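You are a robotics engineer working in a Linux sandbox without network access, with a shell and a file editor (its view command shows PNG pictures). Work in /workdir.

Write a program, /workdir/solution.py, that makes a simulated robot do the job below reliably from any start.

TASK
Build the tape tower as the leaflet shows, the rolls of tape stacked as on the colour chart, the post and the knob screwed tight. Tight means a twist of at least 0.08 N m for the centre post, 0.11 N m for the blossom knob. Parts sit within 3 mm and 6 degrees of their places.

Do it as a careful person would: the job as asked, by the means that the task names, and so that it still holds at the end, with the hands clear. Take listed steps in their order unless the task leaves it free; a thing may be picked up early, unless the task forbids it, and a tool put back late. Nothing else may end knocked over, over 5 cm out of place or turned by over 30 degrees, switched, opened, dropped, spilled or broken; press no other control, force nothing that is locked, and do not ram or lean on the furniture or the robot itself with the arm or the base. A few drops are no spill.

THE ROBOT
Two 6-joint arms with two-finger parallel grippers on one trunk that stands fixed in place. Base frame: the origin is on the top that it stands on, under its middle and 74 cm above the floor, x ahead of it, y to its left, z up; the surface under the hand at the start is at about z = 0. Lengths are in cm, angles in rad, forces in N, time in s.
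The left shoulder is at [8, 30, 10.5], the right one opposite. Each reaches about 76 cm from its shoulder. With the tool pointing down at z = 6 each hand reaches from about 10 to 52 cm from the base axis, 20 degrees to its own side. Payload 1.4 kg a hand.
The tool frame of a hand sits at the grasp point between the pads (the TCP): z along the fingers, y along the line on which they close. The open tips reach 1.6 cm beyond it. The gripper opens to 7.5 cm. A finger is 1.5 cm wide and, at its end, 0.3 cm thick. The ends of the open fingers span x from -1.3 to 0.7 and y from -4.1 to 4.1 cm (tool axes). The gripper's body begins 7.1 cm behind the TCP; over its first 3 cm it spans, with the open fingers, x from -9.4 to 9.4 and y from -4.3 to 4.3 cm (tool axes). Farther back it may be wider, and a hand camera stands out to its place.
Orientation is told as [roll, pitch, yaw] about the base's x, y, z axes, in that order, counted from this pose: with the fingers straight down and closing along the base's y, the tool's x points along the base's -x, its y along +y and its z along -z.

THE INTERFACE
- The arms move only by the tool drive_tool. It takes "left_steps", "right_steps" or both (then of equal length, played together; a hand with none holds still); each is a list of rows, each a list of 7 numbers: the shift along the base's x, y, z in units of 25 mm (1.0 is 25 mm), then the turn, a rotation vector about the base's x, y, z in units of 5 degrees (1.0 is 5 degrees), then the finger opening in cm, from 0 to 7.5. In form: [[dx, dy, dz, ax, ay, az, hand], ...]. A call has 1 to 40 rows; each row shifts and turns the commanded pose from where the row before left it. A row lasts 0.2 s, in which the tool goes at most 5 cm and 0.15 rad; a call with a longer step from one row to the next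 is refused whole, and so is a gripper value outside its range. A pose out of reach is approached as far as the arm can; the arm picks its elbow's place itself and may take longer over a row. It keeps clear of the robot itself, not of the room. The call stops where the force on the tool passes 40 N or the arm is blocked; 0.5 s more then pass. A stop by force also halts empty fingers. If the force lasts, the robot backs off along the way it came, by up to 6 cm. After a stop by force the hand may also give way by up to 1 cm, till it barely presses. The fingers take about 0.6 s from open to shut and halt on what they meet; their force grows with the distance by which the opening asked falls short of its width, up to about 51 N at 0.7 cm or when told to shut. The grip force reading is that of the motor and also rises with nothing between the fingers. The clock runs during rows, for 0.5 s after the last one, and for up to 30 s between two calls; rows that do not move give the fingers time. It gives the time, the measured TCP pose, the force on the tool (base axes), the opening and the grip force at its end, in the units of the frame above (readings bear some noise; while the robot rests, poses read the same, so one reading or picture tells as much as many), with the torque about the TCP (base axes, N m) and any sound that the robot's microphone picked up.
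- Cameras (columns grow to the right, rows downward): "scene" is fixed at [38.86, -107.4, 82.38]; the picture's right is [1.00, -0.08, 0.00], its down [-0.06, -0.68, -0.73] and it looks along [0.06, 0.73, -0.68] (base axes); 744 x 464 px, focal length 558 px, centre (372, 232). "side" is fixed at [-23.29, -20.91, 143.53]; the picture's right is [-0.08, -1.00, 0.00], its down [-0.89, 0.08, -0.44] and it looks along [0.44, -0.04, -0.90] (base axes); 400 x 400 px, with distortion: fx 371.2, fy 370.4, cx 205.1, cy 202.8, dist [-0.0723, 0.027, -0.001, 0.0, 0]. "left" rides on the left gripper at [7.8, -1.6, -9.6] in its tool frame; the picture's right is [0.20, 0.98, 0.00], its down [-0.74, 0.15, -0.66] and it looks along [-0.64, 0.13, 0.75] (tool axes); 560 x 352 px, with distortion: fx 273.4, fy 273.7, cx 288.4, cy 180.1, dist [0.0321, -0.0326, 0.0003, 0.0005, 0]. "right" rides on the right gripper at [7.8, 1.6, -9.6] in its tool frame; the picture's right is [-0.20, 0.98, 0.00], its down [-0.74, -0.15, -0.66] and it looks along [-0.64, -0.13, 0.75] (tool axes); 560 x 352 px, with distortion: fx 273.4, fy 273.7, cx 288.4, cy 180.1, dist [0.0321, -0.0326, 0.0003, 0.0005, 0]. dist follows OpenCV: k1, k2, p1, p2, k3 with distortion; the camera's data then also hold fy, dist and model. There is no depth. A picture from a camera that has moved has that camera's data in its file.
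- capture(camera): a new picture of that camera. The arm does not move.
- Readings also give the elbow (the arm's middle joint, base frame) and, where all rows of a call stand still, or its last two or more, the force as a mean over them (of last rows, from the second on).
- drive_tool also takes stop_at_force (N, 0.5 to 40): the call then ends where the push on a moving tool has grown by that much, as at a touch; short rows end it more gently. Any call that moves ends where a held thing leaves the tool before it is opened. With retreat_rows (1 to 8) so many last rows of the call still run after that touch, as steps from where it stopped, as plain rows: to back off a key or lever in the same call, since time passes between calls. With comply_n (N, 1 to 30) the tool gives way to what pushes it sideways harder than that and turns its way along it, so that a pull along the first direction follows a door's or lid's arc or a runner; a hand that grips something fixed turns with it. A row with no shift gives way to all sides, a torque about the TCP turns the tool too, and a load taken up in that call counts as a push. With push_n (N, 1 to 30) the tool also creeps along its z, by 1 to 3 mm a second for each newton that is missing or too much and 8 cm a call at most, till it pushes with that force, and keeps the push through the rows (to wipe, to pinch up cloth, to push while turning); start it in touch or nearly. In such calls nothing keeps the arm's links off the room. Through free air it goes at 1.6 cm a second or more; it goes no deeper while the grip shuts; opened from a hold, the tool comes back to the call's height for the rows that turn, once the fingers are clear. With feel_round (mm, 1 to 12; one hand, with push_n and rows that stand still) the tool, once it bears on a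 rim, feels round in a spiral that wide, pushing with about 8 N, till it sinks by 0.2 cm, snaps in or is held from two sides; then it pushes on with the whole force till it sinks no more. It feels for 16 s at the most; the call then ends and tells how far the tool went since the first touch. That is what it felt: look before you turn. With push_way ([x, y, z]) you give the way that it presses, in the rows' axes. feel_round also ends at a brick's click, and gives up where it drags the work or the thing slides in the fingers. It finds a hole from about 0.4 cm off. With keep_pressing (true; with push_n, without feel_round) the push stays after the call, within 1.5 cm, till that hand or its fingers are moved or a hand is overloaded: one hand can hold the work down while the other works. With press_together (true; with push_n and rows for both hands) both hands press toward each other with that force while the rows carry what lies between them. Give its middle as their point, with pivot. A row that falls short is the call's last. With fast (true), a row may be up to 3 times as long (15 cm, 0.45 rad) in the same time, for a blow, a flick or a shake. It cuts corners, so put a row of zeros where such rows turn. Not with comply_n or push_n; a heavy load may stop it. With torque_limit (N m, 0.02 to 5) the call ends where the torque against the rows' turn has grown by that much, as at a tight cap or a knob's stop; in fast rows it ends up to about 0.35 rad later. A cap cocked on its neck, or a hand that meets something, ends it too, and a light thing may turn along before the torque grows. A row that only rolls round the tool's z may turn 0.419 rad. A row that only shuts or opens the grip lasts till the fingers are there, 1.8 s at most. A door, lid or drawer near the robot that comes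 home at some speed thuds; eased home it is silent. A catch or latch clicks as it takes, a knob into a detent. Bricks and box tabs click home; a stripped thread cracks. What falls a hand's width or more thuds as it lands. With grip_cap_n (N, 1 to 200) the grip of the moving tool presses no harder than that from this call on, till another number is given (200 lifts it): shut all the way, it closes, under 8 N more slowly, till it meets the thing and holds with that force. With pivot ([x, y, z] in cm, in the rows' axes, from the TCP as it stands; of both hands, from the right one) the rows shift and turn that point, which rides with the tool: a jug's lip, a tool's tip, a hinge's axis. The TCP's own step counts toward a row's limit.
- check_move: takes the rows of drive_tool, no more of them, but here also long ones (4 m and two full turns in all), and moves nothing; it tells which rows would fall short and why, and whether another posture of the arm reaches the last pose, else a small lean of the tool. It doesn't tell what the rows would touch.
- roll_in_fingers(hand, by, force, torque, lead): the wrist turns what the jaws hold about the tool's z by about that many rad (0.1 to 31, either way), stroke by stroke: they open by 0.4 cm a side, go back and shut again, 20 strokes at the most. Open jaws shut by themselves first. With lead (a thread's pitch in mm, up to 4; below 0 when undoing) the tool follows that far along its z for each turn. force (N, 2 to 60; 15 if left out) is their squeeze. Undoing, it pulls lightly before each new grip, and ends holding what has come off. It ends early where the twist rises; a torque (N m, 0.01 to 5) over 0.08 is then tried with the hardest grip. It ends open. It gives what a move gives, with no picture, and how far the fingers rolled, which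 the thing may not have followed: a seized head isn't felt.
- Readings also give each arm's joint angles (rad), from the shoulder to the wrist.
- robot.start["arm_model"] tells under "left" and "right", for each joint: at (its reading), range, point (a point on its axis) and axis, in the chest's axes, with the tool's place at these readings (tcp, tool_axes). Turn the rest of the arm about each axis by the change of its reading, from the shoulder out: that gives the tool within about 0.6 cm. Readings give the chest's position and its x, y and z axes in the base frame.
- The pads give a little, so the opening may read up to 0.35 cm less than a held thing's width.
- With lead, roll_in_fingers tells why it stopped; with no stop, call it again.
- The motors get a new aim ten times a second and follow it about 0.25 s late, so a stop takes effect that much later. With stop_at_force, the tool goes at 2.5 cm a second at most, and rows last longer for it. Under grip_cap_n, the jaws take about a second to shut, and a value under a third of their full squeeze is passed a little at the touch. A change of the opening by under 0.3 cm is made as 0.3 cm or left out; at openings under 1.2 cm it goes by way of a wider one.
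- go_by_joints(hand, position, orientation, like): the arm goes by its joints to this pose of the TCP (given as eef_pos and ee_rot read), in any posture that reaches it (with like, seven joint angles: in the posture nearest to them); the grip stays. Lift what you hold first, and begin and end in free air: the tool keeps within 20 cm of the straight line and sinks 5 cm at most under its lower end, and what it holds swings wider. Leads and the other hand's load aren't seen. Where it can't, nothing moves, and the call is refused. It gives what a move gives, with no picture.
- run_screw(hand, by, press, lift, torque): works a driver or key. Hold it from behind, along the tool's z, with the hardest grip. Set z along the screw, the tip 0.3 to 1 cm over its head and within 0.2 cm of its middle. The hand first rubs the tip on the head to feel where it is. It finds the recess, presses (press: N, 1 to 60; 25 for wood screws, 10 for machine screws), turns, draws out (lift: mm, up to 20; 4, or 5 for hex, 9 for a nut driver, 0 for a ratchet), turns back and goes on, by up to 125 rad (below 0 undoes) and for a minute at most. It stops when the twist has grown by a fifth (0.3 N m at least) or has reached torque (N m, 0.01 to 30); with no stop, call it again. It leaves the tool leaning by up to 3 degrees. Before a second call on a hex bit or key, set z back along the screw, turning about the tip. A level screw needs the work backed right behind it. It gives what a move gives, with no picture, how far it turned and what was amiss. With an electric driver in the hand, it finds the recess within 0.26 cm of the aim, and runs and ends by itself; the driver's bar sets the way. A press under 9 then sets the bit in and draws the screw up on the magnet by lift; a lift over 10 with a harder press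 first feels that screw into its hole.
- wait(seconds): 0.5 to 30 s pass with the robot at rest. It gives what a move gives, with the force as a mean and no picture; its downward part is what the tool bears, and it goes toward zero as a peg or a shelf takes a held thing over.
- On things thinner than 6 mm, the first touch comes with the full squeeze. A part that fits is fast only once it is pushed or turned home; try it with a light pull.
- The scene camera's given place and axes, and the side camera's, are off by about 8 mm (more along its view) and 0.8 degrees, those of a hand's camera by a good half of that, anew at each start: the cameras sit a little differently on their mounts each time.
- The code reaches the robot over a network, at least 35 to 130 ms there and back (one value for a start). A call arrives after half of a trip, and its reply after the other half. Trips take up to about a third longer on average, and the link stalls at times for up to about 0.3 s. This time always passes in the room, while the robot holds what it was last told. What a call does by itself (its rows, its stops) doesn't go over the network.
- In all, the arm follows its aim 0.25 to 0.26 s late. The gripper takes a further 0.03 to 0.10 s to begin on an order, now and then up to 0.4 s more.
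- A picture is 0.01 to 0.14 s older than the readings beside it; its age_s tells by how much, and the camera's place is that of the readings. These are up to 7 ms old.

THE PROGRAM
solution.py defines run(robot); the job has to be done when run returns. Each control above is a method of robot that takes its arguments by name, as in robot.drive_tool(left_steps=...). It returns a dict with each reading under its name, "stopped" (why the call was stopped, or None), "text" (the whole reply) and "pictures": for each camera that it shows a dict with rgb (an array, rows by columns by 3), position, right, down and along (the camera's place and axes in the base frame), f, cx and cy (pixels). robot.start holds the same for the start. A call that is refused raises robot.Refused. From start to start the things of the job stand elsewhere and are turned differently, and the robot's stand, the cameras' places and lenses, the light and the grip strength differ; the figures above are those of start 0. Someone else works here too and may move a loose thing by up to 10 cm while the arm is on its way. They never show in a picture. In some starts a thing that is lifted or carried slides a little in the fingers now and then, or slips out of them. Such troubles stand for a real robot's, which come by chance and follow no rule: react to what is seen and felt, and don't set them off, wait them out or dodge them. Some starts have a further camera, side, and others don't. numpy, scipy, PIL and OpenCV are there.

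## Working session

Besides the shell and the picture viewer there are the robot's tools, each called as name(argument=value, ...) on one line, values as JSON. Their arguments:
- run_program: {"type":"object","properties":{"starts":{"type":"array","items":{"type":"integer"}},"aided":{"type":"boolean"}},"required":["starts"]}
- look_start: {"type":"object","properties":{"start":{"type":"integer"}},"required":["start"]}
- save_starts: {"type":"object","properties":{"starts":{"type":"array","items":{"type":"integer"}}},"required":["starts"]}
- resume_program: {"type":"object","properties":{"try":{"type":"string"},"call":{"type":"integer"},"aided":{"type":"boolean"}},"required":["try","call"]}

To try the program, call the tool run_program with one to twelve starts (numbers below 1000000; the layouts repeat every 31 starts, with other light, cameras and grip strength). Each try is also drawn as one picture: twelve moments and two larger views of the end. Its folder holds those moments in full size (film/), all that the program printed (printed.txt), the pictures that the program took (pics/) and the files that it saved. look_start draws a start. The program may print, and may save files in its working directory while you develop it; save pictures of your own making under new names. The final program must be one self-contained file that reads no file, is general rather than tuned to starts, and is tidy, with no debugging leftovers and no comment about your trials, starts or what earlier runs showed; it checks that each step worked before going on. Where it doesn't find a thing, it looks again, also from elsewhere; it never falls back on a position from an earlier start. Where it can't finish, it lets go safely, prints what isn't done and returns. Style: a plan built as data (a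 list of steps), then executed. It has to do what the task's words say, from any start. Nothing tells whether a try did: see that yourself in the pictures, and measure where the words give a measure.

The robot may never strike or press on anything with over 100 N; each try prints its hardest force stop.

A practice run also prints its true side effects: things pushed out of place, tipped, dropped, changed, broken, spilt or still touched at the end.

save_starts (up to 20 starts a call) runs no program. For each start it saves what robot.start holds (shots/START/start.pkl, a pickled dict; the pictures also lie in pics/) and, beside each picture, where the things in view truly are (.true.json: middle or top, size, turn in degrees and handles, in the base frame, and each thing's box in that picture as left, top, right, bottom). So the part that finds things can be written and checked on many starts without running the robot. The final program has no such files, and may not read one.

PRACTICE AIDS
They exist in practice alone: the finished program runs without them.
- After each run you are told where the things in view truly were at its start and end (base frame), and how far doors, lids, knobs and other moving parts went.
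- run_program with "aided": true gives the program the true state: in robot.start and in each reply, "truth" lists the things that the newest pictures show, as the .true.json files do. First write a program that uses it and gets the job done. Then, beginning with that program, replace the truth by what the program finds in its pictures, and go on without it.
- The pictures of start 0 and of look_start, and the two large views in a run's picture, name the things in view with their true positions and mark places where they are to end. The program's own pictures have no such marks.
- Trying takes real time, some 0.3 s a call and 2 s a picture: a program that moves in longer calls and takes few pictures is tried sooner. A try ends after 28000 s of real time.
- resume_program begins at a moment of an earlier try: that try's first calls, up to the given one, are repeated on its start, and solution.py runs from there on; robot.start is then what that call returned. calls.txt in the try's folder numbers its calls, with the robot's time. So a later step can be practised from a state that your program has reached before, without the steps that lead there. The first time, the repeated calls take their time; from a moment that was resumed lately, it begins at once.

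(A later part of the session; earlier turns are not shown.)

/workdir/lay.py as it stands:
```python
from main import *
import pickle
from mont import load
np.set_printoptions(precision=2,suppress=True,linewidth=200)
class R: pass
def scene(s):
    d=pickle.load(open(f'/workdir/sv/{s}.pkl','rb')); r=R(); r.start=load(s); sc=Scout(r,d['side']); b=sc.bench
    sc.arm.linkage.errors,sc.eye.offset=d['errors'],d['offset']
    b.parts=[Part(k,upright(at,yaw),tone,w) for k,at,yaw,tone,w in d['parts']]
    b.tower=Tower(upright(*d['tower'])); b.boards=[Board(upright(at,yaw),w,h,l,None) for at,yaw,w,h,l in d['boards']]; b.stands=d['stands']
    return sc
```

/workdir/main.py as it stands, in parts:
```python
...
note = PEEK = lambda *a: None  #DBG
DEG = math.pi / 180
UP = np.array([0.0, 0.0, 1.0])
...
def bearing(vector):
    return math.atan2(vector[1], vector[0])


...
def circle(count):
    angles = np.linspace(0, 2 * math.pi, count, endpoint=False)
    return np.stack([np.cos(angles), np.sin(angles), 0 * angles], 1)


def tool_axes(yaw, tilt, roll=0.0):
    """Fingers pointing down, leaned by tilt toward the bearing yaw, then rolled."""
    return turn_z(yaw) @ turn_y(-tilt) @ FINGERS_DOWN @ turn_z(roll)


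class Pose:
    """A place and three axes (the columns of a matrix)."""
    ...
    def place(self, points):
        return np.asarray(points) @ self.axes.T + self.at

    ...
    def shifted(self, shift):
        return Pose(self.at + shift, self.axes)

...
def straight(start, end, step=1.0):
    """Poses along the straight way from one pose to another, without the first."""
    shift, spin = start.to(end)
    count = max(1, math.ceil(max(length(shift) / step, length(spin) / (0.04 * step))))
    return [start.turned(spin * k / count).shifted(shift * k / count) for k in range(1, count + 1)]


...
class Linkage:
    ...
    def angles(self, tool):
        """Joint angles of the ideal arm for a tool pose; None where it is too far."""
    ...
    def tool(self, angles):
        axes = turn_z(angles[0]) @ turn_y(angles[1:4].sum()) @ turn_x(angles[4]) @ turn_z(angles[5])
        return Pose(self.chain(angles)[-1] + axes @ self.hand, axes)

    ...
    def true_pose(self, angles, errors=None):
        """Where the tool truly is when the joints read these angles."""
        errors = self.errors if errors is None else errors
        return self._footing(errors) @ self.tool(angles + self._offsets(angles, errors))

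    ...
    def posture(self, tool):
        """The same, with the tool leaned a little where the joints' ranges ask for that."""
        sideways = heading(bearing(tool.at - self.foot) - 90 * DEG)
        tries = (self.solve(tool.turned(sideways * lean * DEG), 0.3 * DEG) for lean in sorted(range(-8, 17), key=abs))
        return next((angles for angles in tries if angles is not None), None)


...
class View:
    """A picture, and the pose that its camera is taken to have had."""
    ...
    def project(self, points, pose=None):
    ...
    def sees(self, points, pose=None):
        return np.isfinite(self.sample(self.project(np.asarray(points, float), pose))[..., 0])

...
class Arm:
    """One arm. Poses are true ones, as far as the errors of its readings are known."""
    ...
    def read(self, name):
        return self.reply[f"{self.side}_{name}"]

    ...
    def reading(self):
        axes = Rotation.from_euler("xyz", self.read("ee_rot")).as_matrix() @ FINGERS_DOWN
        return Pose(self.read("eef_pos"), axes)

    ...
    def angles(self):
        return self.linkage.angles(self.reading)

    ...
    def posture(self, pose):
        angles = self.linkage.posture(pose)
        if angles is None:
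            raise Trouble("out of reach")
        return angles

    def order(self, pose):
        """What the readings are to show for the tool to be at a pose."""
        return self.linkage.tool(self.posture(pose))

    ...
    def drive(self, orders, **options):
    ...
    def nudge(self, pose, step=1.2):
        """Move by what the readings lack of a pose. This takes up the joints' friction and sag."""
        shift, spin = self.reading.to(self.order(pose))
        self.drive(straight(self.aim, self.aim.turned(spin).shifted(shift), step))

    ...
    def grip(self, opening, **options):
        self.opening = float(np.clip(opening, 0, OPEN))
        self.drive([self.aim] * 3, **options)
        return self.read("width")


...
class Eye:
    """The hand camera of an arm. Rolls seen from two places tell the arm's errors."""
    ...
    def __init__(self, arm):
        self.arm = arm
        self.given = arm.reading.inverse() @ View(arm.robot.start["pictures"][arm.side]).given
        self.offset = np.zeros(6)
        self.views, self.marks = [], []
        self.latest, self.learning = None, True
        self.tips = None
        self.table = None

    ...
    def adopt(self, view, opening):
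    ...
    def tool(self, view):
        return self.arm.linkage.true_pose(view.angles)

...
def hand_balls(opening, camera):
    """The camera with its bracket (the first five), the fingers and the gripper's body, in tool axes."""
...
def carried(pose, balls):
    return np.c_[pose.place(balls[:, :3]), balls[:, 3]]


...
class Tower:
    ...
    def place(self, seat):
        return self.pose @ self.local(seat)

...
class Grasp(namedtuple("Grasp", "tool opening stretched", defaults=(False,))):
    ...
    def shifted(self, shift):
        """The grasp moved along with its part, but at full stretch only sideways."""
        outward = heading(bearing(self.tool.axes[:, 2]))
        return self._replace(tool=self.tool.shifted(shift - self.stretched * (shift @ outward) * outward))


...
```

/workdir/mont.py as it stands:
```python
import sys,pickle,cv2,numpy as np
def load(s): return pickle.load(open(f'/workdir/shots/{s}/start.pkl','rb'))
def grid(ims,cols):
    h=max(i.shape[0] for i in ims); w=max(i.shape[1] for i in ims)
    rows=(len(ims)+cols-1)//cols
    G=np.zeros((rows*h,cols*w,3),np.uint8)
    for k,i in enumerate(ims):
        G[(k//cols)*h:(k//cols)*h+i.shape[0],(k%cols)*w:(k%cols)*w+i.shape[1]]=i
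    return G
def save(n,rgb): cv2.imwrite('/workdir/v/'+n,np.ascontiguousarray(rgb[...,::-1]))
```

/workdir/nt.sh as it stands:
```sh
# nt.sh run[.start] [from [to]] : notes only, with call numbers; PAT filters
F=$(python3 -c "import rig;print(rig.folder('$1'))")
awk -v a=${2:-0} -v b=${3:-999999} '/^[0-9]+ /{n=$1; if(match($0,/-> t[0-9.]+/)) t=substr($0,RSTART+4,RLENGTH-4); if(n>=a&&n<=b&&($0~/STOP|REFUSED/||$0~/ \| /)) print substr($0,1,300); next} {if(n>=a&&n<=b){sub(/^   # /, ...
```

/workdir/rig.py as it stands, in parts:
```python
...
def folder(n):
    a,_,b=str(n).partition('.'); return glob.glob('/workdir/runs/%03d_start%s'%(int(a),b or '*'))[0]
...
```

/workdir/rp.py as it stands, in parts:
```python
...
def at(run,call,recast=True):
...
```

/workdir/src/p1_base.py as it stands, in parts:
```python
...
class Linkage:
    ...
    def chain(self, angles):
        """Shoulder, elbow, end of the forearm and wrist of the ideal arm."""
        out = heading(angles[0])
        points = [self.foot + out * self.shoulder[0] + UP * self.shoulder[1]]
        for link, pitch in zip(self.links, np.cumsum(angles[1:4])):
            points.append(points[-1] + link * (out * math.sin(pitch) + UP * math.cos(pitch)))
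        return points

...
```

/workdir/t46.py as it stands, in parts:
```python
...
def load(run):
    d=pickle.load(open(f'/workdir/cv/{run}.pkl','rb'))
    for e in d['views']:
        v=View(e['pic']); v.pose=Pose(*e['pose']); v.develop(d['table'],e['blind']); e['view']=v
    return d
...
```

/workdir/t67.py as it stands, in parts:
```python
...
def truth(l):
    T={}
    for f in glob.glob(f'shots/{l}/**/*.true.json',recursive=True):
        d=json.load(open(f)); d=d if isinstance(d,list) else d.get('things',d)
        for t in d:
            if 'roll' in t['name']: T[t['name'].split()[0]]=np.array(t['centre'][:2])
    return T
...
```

```bash
cd /workdir; cat rp.py; PAT=PROBE W=200 sh nt.sh 50.71 | head -12; sh nt.sh 48.71 544 575 | cut -c1-170
```

```text
"""rp.at(run, call): replay a run offline up to a call; gives the builder (made with the code of that run, recast to the present code)"""
import rig,importlib.util,sys,gc,numpy as np,main
np.set_printoptions(precision=2,suppress=True,linewidth=200)
def at(run,call,recast=True):
    r=rig.Tape(None,run,call); r.quiet=1
    spec=importlib.util.spec_from_file_location('old',rig.folder(run)+'/used.py'); old=importlib.util.module_from_spec(spec); sys.modules['old']=old; spec.loader.exec_module(old)
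    got=[]; i0=old.Builder.__init__
    def init(s,*a): got.append(s); i0(s,*a)
    old.Builder.__init__=init
    try: old.run(r)
    except rig.End as e: assert 'over' in str(e),e
    if recast:
        for o in gc.get_objects():
            c=type(o)
            if getattr(c,'__module__','')=='old' and not isinstance(o,tuple) and hasattr(main,c.__name__): o.__class__=getattr(main,c.__name__)
    at.all=got; return got[-1]
540 PROBE same [.77 15.85 8.] [-110.91 -32.08 123.15 75.44 -7.77 -28.6] [.6, .2, .8] [.01, -.06, -.01] robot's body); the commanded pose now lies on the row's line, as far along as the tool got
544 PROBE shut [.28 15.63 4.6] [-110.42 -31.55 130.78 66.12 -6.03 -28.6] [-.5, -.1, 1.6] [.17, -.04, .05] free
548 PROBE tilt [.5 15.87 7.54] [-110.12 -24.14 120.08 77.59 -6.05 -28.02] [-.7, -.2, .5] [.04, -.01, .01] robot's body); the commanded pose now lies on the row's line, as far along as the tool got
552 PROBE roll [.8 15.67 10.81] [-117.28 -30.18 116.14 80.83 -8.66 -7.36] [.5, .0, .4] [.04, -.02, -.02] as was asked; the commanded pose now lies on the row's line, as far along as the tool got
556 PROBE out2 [.18 14.49 4.53] [-110.77 -27.56 128.98 64.7 -7.4 -28.53] [.0, -.2, .3] [.0, -.01, .01] free
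560 PROBE swing10 [3.07 14.84 4.86] [-101.29 -31.98 130.39 66.76 -7.61 -28.87] [-1.1, -1.5, 3.1] [.24, -.05, .06] free
564 PROBE swing25 [7.02 14.95 4.66] [-86.29 -31.91 130.74 67.19 -7.47 -29.] [-.5, -.9, .8] [.02, .01, -.01] free
568 PROBE swing60 [15.46 18.33 4.66] [-51.26 -31.69 130.62 67.39 -7.54 -28.74] [2.1, -.9, 1.4] [-.02, .0, -.04] free
572 PROBE swing-8 [-1.2 16.81 8.04] [-118.91 -33. 123.52 75.3 -7.46 -28.6] [-.5, .8, .4] [.03, -.04, .01] robot's body); the commanded pose now lies on the row's line, as far along as the tool got
544 fetch white [.59 17.15 .49] r 14 [-172.84 10.] 6.6
545 drive_tool l=n31 d[-34.84, 6.98, -10.08] r[16.4, 7.4, -183.0] w6.6 -> t606.4 [1.75, 15.72, 10.68] F[1.2, -.6, 1.4] T[.07, -.05, -.03] w6.61/0.1 | stops so far: 1, the
546 hover True [.19 -.12 .1]
548 drive_tool l=n3 d[-.79, -.22, -4.89] r[.0, .2, -.0] w6.6 -> t607.9 [1.3, 15.86, 7.65] F[-.1, -3.6, 25.3] T[1.52, -.14, -.02] w6.58/0.1 | stops so far: 1, the hardest 
549 near [.03 -.22 -.33] .53 80 [.03 .03 .01] .70 53
550 drive_tool l=n4 d[-.72, -.94, -4.12] r[.1, 1.9, -.5] w6.6 -> t609.1 [1.45, 15.92, 7.91] F[.2, -.9, 5.9] T[.2, .0, -.04] w6.61/0.1 STOP stopped in row 3 (left hand): t
550 TROUBLE stack the white roll at the back left stopped in row 3 (left hand): the force on the tool passed its limit at 48 N (the readings are from after the stop) (han
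551 drive_tool l=n3 d[.0, .0, .0] r[.0, .0, .0] w7.5 -> t610.5 [1.4, 15.48, 8.05] F[-.5, -1.5, 7.4] T[.5, -.07, -.01] w7.48/0.1 | stops so far: 2, the hardest at 48 N
552 drive_tool l=n3 d[.54, -.32, 4.13] r[-.8, -.2, -.3] w7.5 -> t611.6 [1.92, 15.7, 11.17] F[-1.0, -.1, -1.3] T[-.02, -.01, .05] w7.5/0.0 | stops so far: 2, the hardest a
554 drive_tool l=n31 d[34.51, -7.14, 8.93] r[-21.0, -5.6, 182.0] w7.5 -> t619.1 [36.45, 8.43, 20.41] F[.3, -.8, .1] T[.0, -.01, .0] w7.5/0.1 | stops so far: 2, the hardes
555 overlook [39.61 21.64 -.07] 15.5 .72 169
556 fetch white [.78 17.03 .59] r 14 [-156.93 -10.] 6.6
557 drive_tool l=n33 d[-37.92, 6.33, -10.56] r[34.5, -14.7, -164.1] w6.6 -> t627.6 [-1.54, 14.86, 9.87] F[.5, .6, 1.5] T[.02, .0, .04] w6.58/0.1 | stops so far: 2, the ha
558 hover True [0 -.02 .12]
560 drive_tool l=n3 d[.79, .3, -4.88] r[-.0, -.1, .0] w6.6 -> t629.1 [-.91, 15.15, 4.9] F[-1.5, .1, 1.9] T[.06, -.01, .03] w6.58/0.1 | stops so far: 2, the hardest at 48 
561 near [-.05 -.08 -.03] .66 99 [0 .01 .01] .65 49
562 drive_tool l=n2 d[.28, .07, -2.12] r[-.0, -.0, .0] w6.6 -> t630.2 [-.7, 15.28, 2.88] F[-.8, -1.0, .3] T[.07, .04, -.02] w6.58/0.0 | stops so far: 2, the hardest at 48
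563 drive_tool l=n1 d[.42, -.09, .13] r[-.4, -.9, .2] w6.6 -> t630.9 [-.24, 15.09, 2.93] F[.2, .9, .1] T[.01, .03, -.01] w6.58/0.2 | stops so far: 2, the hardest at 48 N
564 drive_tool l=n3 d[.0, .0, .0] r[.0, .0, .0] w0.0 grip_cap_n=14 -> t634.0 [-.17, 15.08, 2.91] F[-.3, .6, 1.1] T[.0, -.04, -.01] w3.95/12.3 | stops so far: 2, the harde
564 hold [-.06 -.14 .8]
565 drive_tool l=n3 d[-.93, -.22, 3.37] r[.3, .3, -.3] w0.0 -> t635.1 [-.94, 14.78, 6.11] F[2.5, 1.3, -1.4] T[-.04, .02, -.05] w3.95/11.6 | stops so far: 2, the hardest a
567 drive_tool l=n40 d[38.82, -1.96, 8.99] r[-12.7, 22.1, 213.3] w0.0 -> t644.8 [37.93, 12.73, 15.21] F[-2.6, .1, -1.9] T[.03, -.04, -.01] w3.95/11.7 | stops so far: 2, t
568 drive_tool l=n6 d[8.38, 10.54, -.99] r[-3.4, 2.6, 36.3] w0.0 -> t646.8 [46.13, 23.26, 14.12] F[-6.4, -.5, -2.2] T[-.01, -.02, -.02] w3.95/11.5 | stops so far: 2, the 
569 tower [.17 -.15 .02] -.2 z -.05 .60 122
569 inhand [.02 .05 0] [-.1 . .] .18 10 [-.43 .14 .56] [-.3 -3.7 .] .19 10
570 drive_tool l=n2 d[.17, -.17, -2.08] r[-.0, -.0, -.2] w0.0 -> t647.8 [46.5, 23.19, 12.33] F[.6, .2, 1.9] T[.02, .03, .01] w3.95/12.2 | stops so far: 2, the hardest at 
571 tower [. -.06 .] -.1 z -.04 .57 107
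571 inhand [.01 -.04 .] [.1 -.2 0] .22 13 [-.23 -.04 1.04] [.1 -4.1 .] .37 20
572 drive_tool l=n1 d[.03, -.07, -.32] r[-.5, .3, .0] w0.0 -> t648.7 [46.49, 23.18, 12.0] F[.3, .0, .0] T[.04, .01, -.01] w3.95/11.8 | stops so far: 2, the hardest at 48 
573 drive_tool l=n1 d[.03, -.06, -.3] r[-.1, -.1, -.1] w0.0 -> t649.6 [46.51, 23.22, 11.45] F[6.8, .7, 2.1] T[.08, .11, .02] w3.95/11.5 | stops so far: 2, the hardest at 
574 drive_tool l=n1 d[.01, -.1, -.3] r[.1, -.1, -.1] w0.0 -> t650.4 [46.5, 23.05, 11.15] F[1.5, .4, .6] T[.02, .01, -.01] w3.95/11.7 | stops so far: 2, the hardest at 48 
575 drive_tool l=n1 d[.02, .07, -.3] r[-.1, -.1, .0] w0.0 -> t651.2 [46.52, 23.16, 10.85] F[1.7, -.2, .3] T[.07, .02, -.01] w3.95/12.0 | stops so far: 2, the hardest at 4
```

```bash
cd /workdir; export OMP_NUM_THREADS=1 OPENBLAS_NUM_THREADS=1; cat > t69.py <<'E'
import rp,rig,pickle; from main import *
b=rp.at('48.71',537); L=b.arm.linkage
pickle.dump((L.errors,b.eye.offset),open('/tmp/e71.pkl','wb'))
print(L.errors[:-1]/DEG,L.errors[-1],b.eye.offset)
def show(name,angles,op):
    p=L.true_pose(angles); h=carried(p,hand_balls(op,tuple(b.eye.given.at)))
    d=np.abs(h[:,:2]-L.foot[:2])-[3.6,10]; lev=np.hypot(*np.maximum(d,0).T)+np.minimum(d.max(1),0); up=h[:,2]-6.3
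    g=np.hypot(np.maximum(lev,0),np.maximum(up,0))+np.minimum(np.maximum(lev,up),0)-h[:,3]; k=g.argmin()
    print(name,'tcp',p.at,'box gap %.2f'%g[k],h[k])
for n,a,op in (('same C',[-110.91,-32.08,123.15,75.44,-7.77,-28.6],6.6),('shut',[-110.42,-31.55,130.78,66.12,-6.03,-28.6],0.),('tilt C',[-110.12,-24.14,120.08,77.59,-6.05,-28.02],6.6),('out2',[-110.77,-27.56,128.98,64.7,-7.4,-28.53],6.6),('s10',[-101.29,-31.98,130.39,66.76,-7.61,-28.87],6.6),('s25',[-86.29,-31.91,130.74,67.19,-7.47,-29.],6.6),('s-8 C',[-118.91,-33,123.52,75.3,-7.46,-28.6],6.6)): show(n,np.array(a)*DEG,op)
t=rig.read(rig.folder('48.71')+'/tape.pkl')
for c in (536,538,548,550,560,562): b.arm.reply=t[c][2]; show(c,b.arm.angles,6.6)
E
python3 t69.py
```

```text
[ 0.09 -0.21  4.9   1.41  1.33  0.16  0.17  0.41  0.01 -0.38] -0.7425949799058973 [ 0.24  0.12 -0.4   0.01  0.    0.  ]
same C tcp [ 1.18 17.98  7.17] box gap 1.17 [ 4.84 18.82  6.42  0.  ]
shut tcp [ 0.7  17.76  3.73] box gap 1.07 [ 2.19 19.11  6.87  0.  ]
tilt C tcp [ 0.87 17.97  6.98] box gap 1.09 [ 4.54 18.9   6.4   0.  ]
out2 tcp [ 0.61 16.62  3.67] box gap 1.76 [ 5.3  18.36  6.95  0.  ]
s10 tcp [ 3.14 17.02  3.99] box gap 0.70 [ 7.11 19.29  6.33  0.  ]
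s25 tcp [ 6.53 17.08  3.84] box gap 0.08 [ 9.49 19.91  5.32  0.  ]
s-8 C tcp [-0.49 18.85  7.17] box gap 0.81 [ 2.83 19.18  6.37  0.  ]
536 tcp [ 1.12 18.    6.74] box gap 1.06 [ 4.83 19.02  6.73  0.  ]
538 tcp [ 1.14 17.55  6.42] box gap 1.44 [ 4.86 18.55  6.42  0.  ]
548 tcp [ 1.81 17.81  6.79] box gap 0.59 [ 1.81 21.14  5.9   0.  ]
550 tcp [ 1.96 17.87  7.08] box gap 0.45 [ 1.95 21.2   6.22  0.  ]
560 tcp [-0.03 16.85  4.55] box gap 3.00 [-0.6  20.21  3.15  0.  ]
562 tcp [ 0.18 16.99  2.54] box gap 2.78 [-0.38 20.35  1.14  0.  ]
```

```bash
cd /workdir; cat > hook.py <<'E'
import main,re
from main import *
def hook(b,plan,r):
    arm=b.arm; L=arm.linkage; arm.aim=arm.reading
    base=arm.reading; arm.drive(straight(arm.aim,base.shifted(7*UP),1.0))
    arm.grip(0)
    def pose(x,y,z):
        at=np.array([x,y,z]); ax=tool_axes(bearing(at-L.foot)-80*DEG,0); return Pose(at-1.6*ax[:,2],ax)
    arm.drive([L.tool(q) for q in np.linspace(arm.angles,arm.posture(pose(5,16,10)),24)[1:]])
    for y in (17.5,18.5,19.5,20.5,22):
        out=[]
        for x in (-1,1,2.5,4,5.5,7,8.5,10,11.5):
            if L.posture(pose(x,y,8)) is None: out.append('   n/a'); continue
            arm.drive(straight(arm.aim,arm.order(pose(x,y,8)),1.5)); arm.nudge(pose(x,y,8)); res='free'
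            for z in (6.2,4.8,3.4):
                try: arm.drive(straight(arm.aim,arm.aim.shifted((-1.8 if z>6 else -1.4)*UP),1))
                except Trouble: res='STOP'; break
                if arm.halted: res='halt'; break
                if arm.reading.at[2]-arm.aim.at[2]>1.2 and arm.read('force')[2]>5: res='HIT'; break
            out.append('%s%s'%(res,arm.pose.place([0,0,1.6]).round(1)))
            arm.drive(straight(arm.aim,arm.aim.shifted(UP*(arm.order(pose(x,y,8)).at[2]-arm.aim.at[2])),1.5))
        r.note('PROBE',y,*out)
    return []
E
```

```text
(no output)
```

resume_program(try="048_start71", call=536)

```text
start 71: the program ran to its end; ended at 913 s after 269 calls; force stops 0; side effects: none; picture: runs/053_start71/film.png
truly, at the start (base frame, cm): wooden spindle middle [37.0, 34.9, 3.8], turned 93.0 degrees; wooden spindle middle [59.3, 14.7, 3.8], turned -105.0 degrees; wooden spindle middle [82.6, 37.1, 3.8], turned -7.0 degrees; red tape roll middle [57.6, 59.0, 0.8], turned -37.0 degrees; orange tape roll middle [19.5, 6.2, 0.8], turned 124.0 degrees; yellow tape roll middle [75.7, 38.4, 0.8], turned -40.0 degrees; white tape roll middle [2.7, 17.4, 0.8], turned 111.0 degrees; blue tape roll middle [48.7, 10.1, 0.8], turned -4.0 degrees; teal tape roll middle [51.6, 34.9, 0.8], turned -48.0 degrees; green tape roll middle [14.1, 13.8, 0.8], turned 69.0 degrees; grey tape roll middle [42.0, 45.0, 0.8], turned 64.0 degrees; black tape roll middle [55.0, 26.2, 0.8], turned 41.0 degrees; brown tape roll middle [24.8, 33.6, 0.8], turned -131.0 degrees; purple tape roll middle [24.1, 17.4, 0.8], turned 161.0 degrees; pink tape roll middle [44.6, 2.2, 0.8], turned -145.0 degrees; pink top plate middle [32.1, -2.6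, 1.0], turned 48.0 degrees
truly, at the end (base frame, cm): wooden spindle middle [46.4, 23.2, 5.8], turned 73.0 degrees; wooden spindle middle [40.5, 17.3, 5.8], turned -93.0 degrees; wooden spindle middle [38.3, 25.3, 5.8], turned -33.0 degrees; red tape roll middle [46.4, 23.1, 2.8], turned -63.0 degrees; orange tape roll middle [46.5, 23.0, 4.3], turned 178.0 degrees; yellow tape roll middle [46.4, 23.1, 5.8], turned -46.0 degrees; white tape roll middle [2.7, 17.4, 0.8], turned 111.0 degrees; blue tape roll middle [48.7, 10.1, 0.8], turned -4.0 degrees; teal tape roll middle [51.6, 34.9, 0.8], turned -48.0 degrees; green tape roll middle [14.1, 13.8, 0.8], turned 69.0 degrees; grey tape roll middle [42.0, 45.0, 0.8], turned 64.0 degrees; black tape roll middle [55.0, 26.2, 0.8], turned 41.0 degrees; brown tape roll middle [24.8, 33.6, 0.8], turned -131.0 degrees; purple tape roll middle [24.1, 17.4, 0.8], turned 161.0 degrees; pink tape roll middle [44.6, 2.2, 0.8], turned -145.0 degrees; pink top plate middle [32.1, -2.6, 1.0], turned 48.0 degrees
```

```bash
cd /workdir; PAT=PROBE W=300 sh nt.sh 53.71 | head -20
```

```text
593 PROBE 17.5 free[-.8 17.5 3.5] free[.9 17.4 3.6] free[2.7 17.4 3.6] free[3.9 17.5 3.6] free[5.5 17.6 3.5] free[6.9 17.4 3.6] free[8.6 17.4 3.6] free[10.1 17.5 3.6] free[11.6 17.4 3.6]
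647 PROBE 18.5 free[-1.2 18.4 3.6] free[1. 18.4 3.5] free[2.5 18.4 5.3] free[4. 18.4 5.3] free[5.6 18.5 5.3] free[7. 18.3 3.6] free[8.6 18.4 3.6] free[10. 18.4 3.6] free[11.5 18.4 3.6]
701 PROBE 19.5 free[-1.2 19.4 3.6] free[1. 19.5 5.4] free[2.5 19.5 5.3] free[3.9 19.5 5.4] free[5.5 19.4 5.3] free[6.9 19.5 5.3] free[8.5 19.1 3.6] free[9.9 19.4 3.4] free[11.6 19.5 3.6]
755 PROBE 20.5 free[-1.2 20.3 3.6] free[1.1 20.5 5.3] free[2.4 20.3 5.4] free[4. 20.4 5.3] halt[5.4 20.3 5.4] halt[6.9 20.4 5.4] free[8.6 19.5 3.8] free[10.1 20.3 3.5] free[11.7 20.2 3.5]
805 PROBE 22 free[-1.6 21.7 3.8] HIT[.8 21.7 5.4] HIT[2. 21.2 5.3] halt[3.8 21.4 5.8] halt[5.4 21.6 5.9] halt[7. 21.8 5.7] halt[8.4 21.7 5.4] free[10.1 21.6 3.7] free[11.5 22. 3.5]
```

```bash
cd /workdir; rm hook.py; export OMP_NUM_THREADS=1 OPENBLAS_NUM_THREADS=1; cat > t70.py <<'E'
import rig,pickle,cv2; from main import *
t=rig.read(rig.folder('48.71')+'/tape.pkl')
class R: pass
r=R(); r.start=t[0][2]; e=Eye(Arm(r,'left')); e.arm.linkage.errors,e.offset=pickle.load(open('/tmp/e71.pkl','rb')); e.learning=False
ims=[]
for n,(name,k,rep) in enumerate(t):
    if name!='capture': continue
    p=rep['pictures']['left']
    if 'rgb' not in p or p['rgb'] is None: continue
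    v=e.adopt(View(p),6.6); pts=np.array([[6+x,30+y,0.9] for x,y in ((-4,-10.4),(4,-10.4),(4,10.4),(-4,10.4))])
    ok=v.sees(np.array([[6,20.5,.9],[2,20,.9],[10,20,.9],[6,39.5,.9]])).sum()
    if ok<3: continue
    im=np.array(v.rgb).astype(np.uint8).copy() if v.rgb.max()>2 else (v.rgb*255).astype(np.uint8)
    for a,b in zip(pts,np.roll(pts,1,0)):
        q=np.linspace(a,b,30); q=q[v.sees(q)]
        for u in v.project(q): cv2.circle(im,tuple(int(x) for x in u),1,(255,0,0),-1)
    cv2.putText(im,str(n),(5,20),0,.6,(255,0,0),2); ims.append(im)
print(len(ims)); ims=ims[:2]+ims[-2:]
cv2.imwrite('v/a.png',np.vstack([np.hstack(ims[:2]),np.hstack(ims[2:])])[...,::-1])
E
python3 t70.py
```

```text
Traceback (most recent call last):
  File "/workdir/t70.py", line 11, in <module>
    ok=v.sees(np.array([[6,20.5,.9],[2,20,.9],[10,20,.9],[6,39.5,.9]])).sum()
       ~~~~~~^^^^^^^^^^^^^^^^^^^^^^^^^^^^^^^^^^^^^^^^^^^^^^^^^^^^^^^^^^
  File "/workdir/main.py", line 344, in sees
    return np.isfinite(self.sample(self.project(np.asarray(points, float), pose))[..., 0])
                       ~~~~~~~~~~~^^^^^^^^^^^^^^^^^^^^^^^^^^^^^^^^^^^^^^^^^^^^^^^
  File "/workdir/main.py", line 327, in sample
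    values = cv2.remap(image, grid, None, cv2.INTER_LINEAR,
cv2.error: OpenCV(4.12.0) /io/opencv/modules/imgproc/src/imgwarp.cpp:694: error: (-215:Assertion failed) !ssize.empty() in function 'remapBilinear'
```

```bash
cd /workdir; export OMP_NUM_THREADS=1 OPENBLAS_NUM_THREADS=1; sed -i 's/e.learning=False/e.learning=False; e.table=np.array([.5,.5,.5])/' t70.py; sed -n 1,62p src/p2_vision.py | grep -n "rgb" ; python3 - <<'E'
s=open('/workdir/t70.py').read()
s=s.replace("e.table=np.array([.5,.5,.5])","sees=lambda v,q:(lambda u:(u[:,0]>0)&(u[:,0]<560)&(u[:,1]>0)&(u[:,1]<352))(v.project(q))").replace("v.sees(np","sees(v,np").replace("v.sees(q)","sees(v,q)")
open('/workdir/t70.py','w').write(s)
E
python3 t70.py
```

```text
27:        self.rgb = cv2.GaussianBlur(picture["rgb"].astype(np.float32), (0, 0), 0.6)
39:        r, g, b = np.moveaxis(self.rgb / np.float32(table), 2, 0)
7
```

View /workdir/v/a.png

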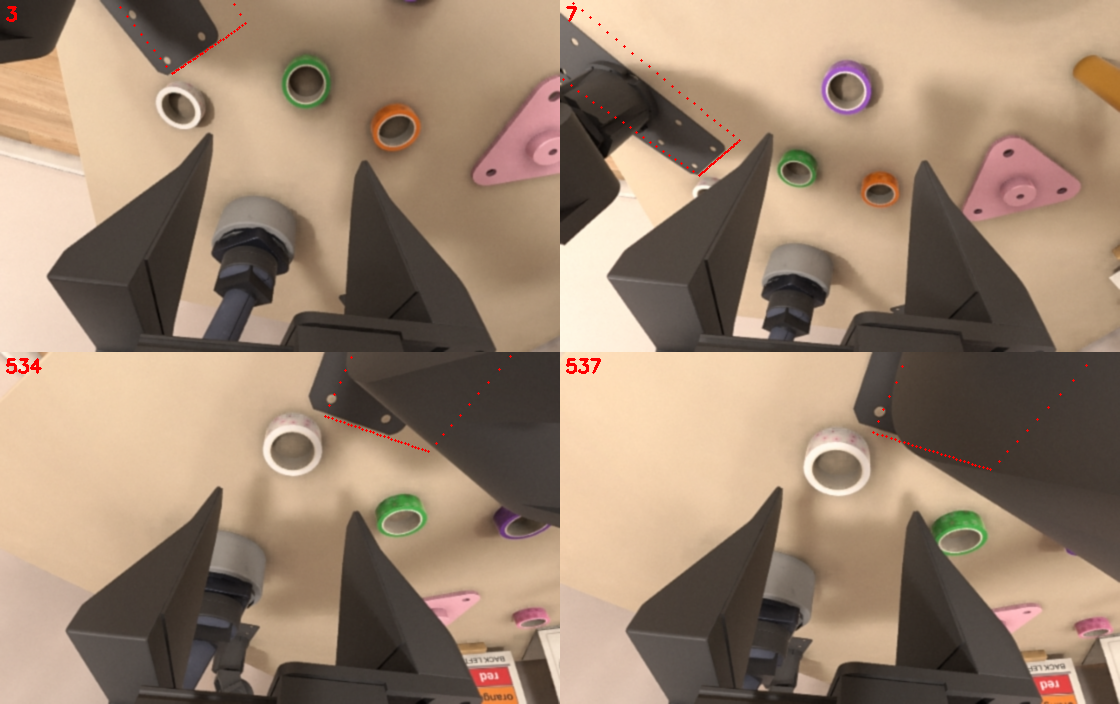

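```bash
cd /workdir; export OMP_NUM_THREADS=1 OPENBLAS_NUM_THREADS=1; cat > t71.py <<'E'
import rig,pickle,cv2; from main import *
np.set_printoptions(precision=2,suppress=True,linewidth=200)
t=rig.read(rig.folder('48.71')+'/tape.pkl')
class R: pass
r=R(); r.start=t[0][2]; a=Arm(r,'left')
for n in (1,2,4,6,30,100,200,533,536,545,548):
    name,k,rep=t[n]
    if name!='drive_tool': continue
    a.reply=rep; print(n,a.reading.at,a.angles/DEG,np.array(rep['left_joint angles'])/DEG,np.array(rep['left_elbow'])-a.linkage.chain(a.angles)[1],rep['chest position'])
E
python3 t71.py; sed -n 231,264p src/p1_base.py
```

```text
1 [39.8  29.73 14.74] [-0.34 17.85 64.16 90.6   0.27  0.29] [ 0.4  17.88  0.   77.81 76.89 89.78 -0.17] [ 0.01 -0.02 -0.04] [-0.0, -0.01, 10.5]
2 [12.51 12.08 15.08] [-80.11 -12.11  95.72  96.2    0.06  49.78] [ 80.1  -12.09   0.   109.49  82.39  89.9  -49.79] [ 0.01  0.01 -0.03] [-0.0, -0.01, 10.5]
4 [14.43 11.95 17.02] [-65.08 -10.02  88.94  95.98  -0.09   0.3 ] [ 65.09 -10.03   0.   102.67  82.22  90.13  -0.29] [-0.01 -0.04  0.02] [-0.0, -0.01, 10.5]
6 [25.64 16.22 14.16] [-45.55  -8.84  95.19  93.36   0.02  94.66] [ 45.49  -8.82   0.   108.98  79.58  89.9  -94.6 ] [ 0.03  0.04 -0.01] [-0.0, -0.01, 10.5]
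100 [41.78 21.2   7.78] [-17.78  20.51  76.58  75.18   2.85  50.47] [ 17.82  20.51   0.    90.41  61.31  87.2  -50.48] [-0.    0.04 -0.  ] [-0.0, -0.01, 10.5]
533 [-0.14 16.21 10.61] [-112.24  -33.18  117.8    80.78   -6.    -30.25] [112.19 -33.17   0.   131.49  66.98  96.09  30.19] [-0.   -0.    0.02] [-0.0, -0.01, 10.5]
536 [ 0.72 15.87  7.59] [-110.37  -32.54  124.32   74.27   -7.05  -28.35] [110.41 -32.6    0.   138.08  60.5   97.    28.3 ] [-0.04 -0.02  0.04] [-0.0, -0.01, 10.5]
545 [ 1.75 15.72 10.68] [-113.88  -32.48  117.28   85.28    6.12   57.01] [113.79 -32.49   0.   131.09  71.51  83.82 -57.12] [-0.02  0.06  0.03] [-0.0, -0.01, 10.5]
548 [ 1.3  15.86  7.65] [-116.21  -32.35  124.13   78.31    5.33   54.71] [116.31 -32.31   0.   137.91  64.52  84.68 -54.6 ] [ 0.05  0.03 -0.02] [-0.0, -0.01, 10.5]
        return points

    def tool(self, angles):
        axes = turn_z(angles[0]) @ turn_y(angles[1:4].sum()) @ turn_x(angles[4]) @ turn_z(angles[5])
        return Pose(self.chain(angles)[-1] + axes @ self.hand, axes)

    def _offsets(self, angles, errors):
        levers = np.sin(np.cumsum(angles[1:4]))
        loads = np.array([levers @ [1.0, 0.7, 0.3], levers @ [0, 0.7, 0.3], levers[2]])
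        return np.r_[0, errors[:3] + errors[5:8] * loads, errors[3:5]]

    def _footing(self, errors):
        return Pose().turned([errors[8], errors[9], 0], self.foot).shifted(UP * errors[10])

    def true_pose(self, angles, errors=None):
        """Where the tool truly is when the joints read these angles."""
        errors = self.errors if errors is None else errors
        return self._footing(errors) @ self.tool(angles + self._offsets(angles, errors))

    def solve(self, tool, margin=2 * DEG):
        """The joint readings that truly bring the tool to a pose; None if out of range."""
        angles = self.angles(self._footing(self.errors).inverse() @ tool)
        if angles is None:
            return None
        angles = angles - self._offsets(angles, self.errors)
        inside = (angles > self.limits[:, 0] + margin) & (angles < self.limits[:, 1] - margin)
        return angles if inside.all() and angles[2] > 4 * DEG + margin else None

    def posture(self, tool):
        """The same, with the tool leaned a little where the joints' ranges ask for that."""
        sideways = heading(bearing(tool.at - self.foot) - 90 * DEG)
        tries = (self.solve(tool.turned(sideways * lean * DEG), 0.3 * DEG) for lean in sorted(range(-8, 17), key=abs))
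        return next((angles for angles in tries if angles is not None), None)
```

```bash
cd /workdir; export OMP_NUM_THREADS=1 OPENBLAS_NUM_THREADS=1; ls sv | tr '\n' ' '; cat > t72.py <<'E'
from lay import *
from t67 import truth
import glob,os
rows=[]
for s in sorted(int(os.path.basename(f)[:-4]) for f in glob.glob('sv/*.pkl') if os.path.basename(f)[:-4].isdigit()):
    try: sc=scene(s)
    except Exception as e: print(s,'x',e); continue
    L=sc.arm.linkage; T=np.array(list(truth(s%31).values())); E=np.array([p.pose.at[:2] for p in sc.bench.parts if p.kind=='roll'])
    d=np.linalg.norm(E[:,None]-T[None],axis=2); k=d.min(1)<3; t=T[d.argmin(1)][k]-L.foot[:2]; e=E[k]-L.foot[:2]
    A=np.concatenate([np.c_[np.ones(len(e)),0*e[:,0],-e[:,1]],np.c_[0*e[:,0],np.ones(len(e)),e[:,0]]]); y=np.r_[(t-e)[:,0],(t-e)[:,1]]
    x=np.linalg.lstsq(A,y,rcond=None)[0]
    errs=[]
    for p in (Pose(L.foot+[30,0,6],tool_axes(0,0)),Pose(L.foot+[30,0,15],tool_axes(0,0)),sc.arm.reading):
        a=L.angles(p); errs.append(L.true_pose(a).at-p.at)
    print(s,sc.arm.side[0],'shift',x[:2],'rot %.1f'%(x[2]/DEG),'err',*errs,L.errors[:5]/DEG); rows.append((x,errs))
X=np.array([r[0][:2] for r in rows])
for k in range(3):
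    Y=np.array([r[1][k][:2] for r in rows]); print(k,'std',X.std(0),'after',(X+Y).std(0),(X+Y).mean(0),np.abs(X+Y).max(0))
E
python3 t72.py
```

```text
0.pkl 1.pkl 10.pkl 11.pkl 12.pkl 13.pkl 14.pkl 15.pkl 16.pkl 17.pkl 18.pkl 19.pkl 2.pkl 20.pkl 21.pkl 22.pkl 23.pkl 24.pkl 25.pkl 26.pkl 27.pkl 28.pkl 29.pkl 3.pkl 30.pkl 4.pkl 5.pkl 6.pkl 7.pkl 8.pkl 9.pkl 0 r shift [0.63 0.46] rot 0.5 err [-0.62 -0.55 -0.16] [-0.61 -0.52 -0.16] [-0.59 -0.53 -0.17] [-0.09  0.35  0.74  1.68 -1.03]
1 r shift [0.28 0.1 ] rot -0.1 err [-0.23  0.05 -0.27] [-0.22  0.04 -0.27] [-0.2   0.05 -0.27] [ 0.21  0.57 -0.6  -0.54 -1.28]
2 r shift [ 1.88 -0.13] rot -0.4 err [-1.86  0.48 -0.08] [-1.8   0.55 -0.09] [-0.5   1.79 -0.32] [-0.03  0.75  3.18 -1.59 -0.35]
3 l shift [-0.07  0.32] rot -0.0 err [ 0.03 -0.51 -0.15] [-0.02 -0.52 -0.15] [-0.   -0.52 -0.14] [-0.39  0.18 -0.34  1.22 -2.03]
4 l shift [0.27 0.29] rot 1.0 err [-0.18 -0.8  -0.26] [-0.16 -0.84 -0.27] [ 0.48 -0.57 -0.41] [ 0.16  0.03  0.11  2.42 -0.86]
5 l shift [ 0.01 -0.01] rot -0.3 err [-0.12  0.03 -0.  ] [-0.23  0.03 -0.01] [-0.18  0.03  0.03] [-0.06  0.07 -0.12 -0.2  -0.34]
6 l shift [0.88 0.22] rot 0.8 err [-0.94 -0.74  0.08] [-1.   -0.81  0.08] [ 0.01 -1.24 -0.07] [-0.19 -0.09  2.21  2.59  0.8 ]
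7 l shift [0.96 0.19] rot -0.1 err [-0.88 -0.33 -0.22] [-0.85 -0.36 -0.23] [-0.84 -0.34 -0.2 ] [ 0.1   0.7   0.8   0.54 -1.95]
8 l shift [-0.05 -0.09] rot -0.2 err [ 0.12  0.04 -0.2 ] [ 0.11  0.04 -0.2 ] [ 0.12  0.04 -0.21] [-0.23  0.25 -0.76 -0.48 -1.4 ]
9 l shift [2.33 0.13] rot 0.1 err [-2.26 -0.35 -0.21] [-2.2  -0.41 -0.22] [-2.21 -0.37 -0.17] [-0.04  0.53  4.86  1.56  1.92]
10 r shift [ 0.82 -0.41] rot -0.6 err [-0.76  1.01 -0.09] [-0.73  1.08 -0.1 ] [-0.73  1.06 -0.09] [ 0.48  0.26  1.08 -2.79  2.07]
11 r shift [1.62 0.37] rot 0.4 err [-1.53 -0.5  -0.29] [-1.39 -0.56 -0.3 ] [-1.4  -0.55 -0.28] [ 0.41  0.83  2.29  1.24 -1.35]
12 r shift [-1.35  0.04] rot -0.5 err [ 1.47  0.41 -0.21] [ 1.36  0.4  -0.2 ] [ 1.38  0.41 -0.22] [-0.11 -0.04 -3.68 -2.35 -3.42]
13 r shift [ 0.41 -0.27] rot -0.4 err [-0.22  0.67 -0.21] [-0.24  0.68 -0.21] [ 0.12  0.47 -0.63] [-0.03  0.71 -0.79 -1.33  3.54]
14 r shift [-0.92  0.14] rot -0.1 err [ 0.83  0.05 -0.14] [ 0.78  0.04 -0.14] [ 0.8   0.05 -0.15] [-0.26  0.3  -2.54  0.15  1.15]
15 r shift [-0.17  0.39] rot 0.4 err [ 0.17 -0.68 -0.14] [ 0.17 -0.65 -0.14] [-0.48 -0.59 -0.06] [-0.06  0.27 -1.03  1.98 -1.59]
16 r shift [ 0.05 -0.05] rot 0.7 err [-0.14 -0.29 -0.23] [-0.14 -0.3  -0.23] [-0.11 -0.3  -0.22] [-0.01  0.63 -0.86  1.77  3.11]
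17 l shift [ 1.47 -0.11] rot 0.0 err [-1.59  0.09 -0.14] [-1.53  0.08 -0.15] [-1.53  0.09 -0.13] [-0.38  0.62  2.69 -0.11  0.88]
18 l shift [1.26 0.1 ] rot -0.1 err [-1.26 -0.11 -0.15] [-1.27 -0.09 -0.15] [-1.25 -0.09 -0.14] [ 0.28  0.21  2.27 -0.19 -2.4 ]
19 r shift [ 0.91 -0.29] rot -0.3 err [-0.88  0.49 -0.12] [-0.86  0.48 -0.13] [-0.17  0.97 -0.53] [-0.03  0.35  1.31 -1.14  2.2 ]
20 r shift [ 0.62 -0.08] rot -0.9 err [-0.41  0.77 -0.24] [-0.4   0.82 -0.24] [-0.39  0.8  -0.25] [-0.25  0.16  0.56 -3.39 -3.28]
21 l shift [ 1.24 -0.34] rot 0.4 err [-1.34  0.06 -0.23] [-1.23  0.11 -0.24] [-1.24  0.1  -0.22] [-0.57  1.05  1.72  0.86  3.58]
22 r shift [ 0.19 -0.15] rot -0.3 err [-0.01  0.44 -0.27] [ 0.03  0.45 -0.27] [ 0.03  0.45 -0.29] [ 0.46  0.57 -1.3  -1.7  -0.74]
23 l shift [-0.81 -0.29] rot -0.1 err [ 0.85  0.24 -0.26] [ 0.85  0.23 -0.26] [ 0.85  0.23 -0.3 ] [-0.24  0.29 -2.49 -0.91 -0.33]
24 l shift [0.94 0.31] rot 0.2 err [-0.89 -0.51 -0.12] [-0.85 -0.48 -0.13] [-0.84 -0.49 -0.11] [ 0.21  0.49  1.09  1.62 -0.83]
25 r shift [ 0.27 -0.33] rot -0.1 err [-0.21  0.6  -0.18] [-0.21  0.63 -0.18] [-0.2   0.62 -0.19] [-0.1   0.23 -0.05 -1.63  1.39]
26 l shift [-1.58 -0.13] rot -0.4 err [ 1.77  0.15 -0.3 ] [ 1.7   0.15 -0.3 ] [ 1.71  0.13 -0.36] [ 0.09 -0.44 -3.73 -0.67 -0.61]
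27 l shift [-0.16 -0.07] rot -0.1 err [ 0.19  0.08 -0.27] [ 0.17  0.04 -0.27] [-0.14  0.21 -0.25] [-0.13  0.29 -1.06 -0.67 -1.21]
28 r shift [ 0.59 -0.51] rot -0.0 err [-0.35  0.72 -0.24] [-0.27  0.74 -0.25] [-0.28  0.73 -0.26] [-0.33  0.62 -0.07 -1.24  4.55]
29 r shift [ 2.12 -0.31] rot -0.6 err [-2.95  0.43 -0.08] [-2.86  0.48 -0.08] [-1.17  2.7  -0.4 ] [-0.01  0.63  6.17 -1.42 -0.21]
30 r shift [ 0.27 -0.3 ] rot -0.1 err [-0.08  0.47 -0.2 ] [-0.1   0.45 -0.2 ] [-0.08  0.46 -0.21] [-0.19  0.25 -0.33 -1.28  1.36]
0 std [0.91 0.26] after [0.18 0.29] [0.02 0.04] [0.82 0.69]
1 std [0.91 0.26] after [0.18 0.31] [0.03 0.04] [0.73 0.74]
2 std [0.91 0.26] after [0.39 0.6 ] [0.19 0.16] [1.38 2.39]
```

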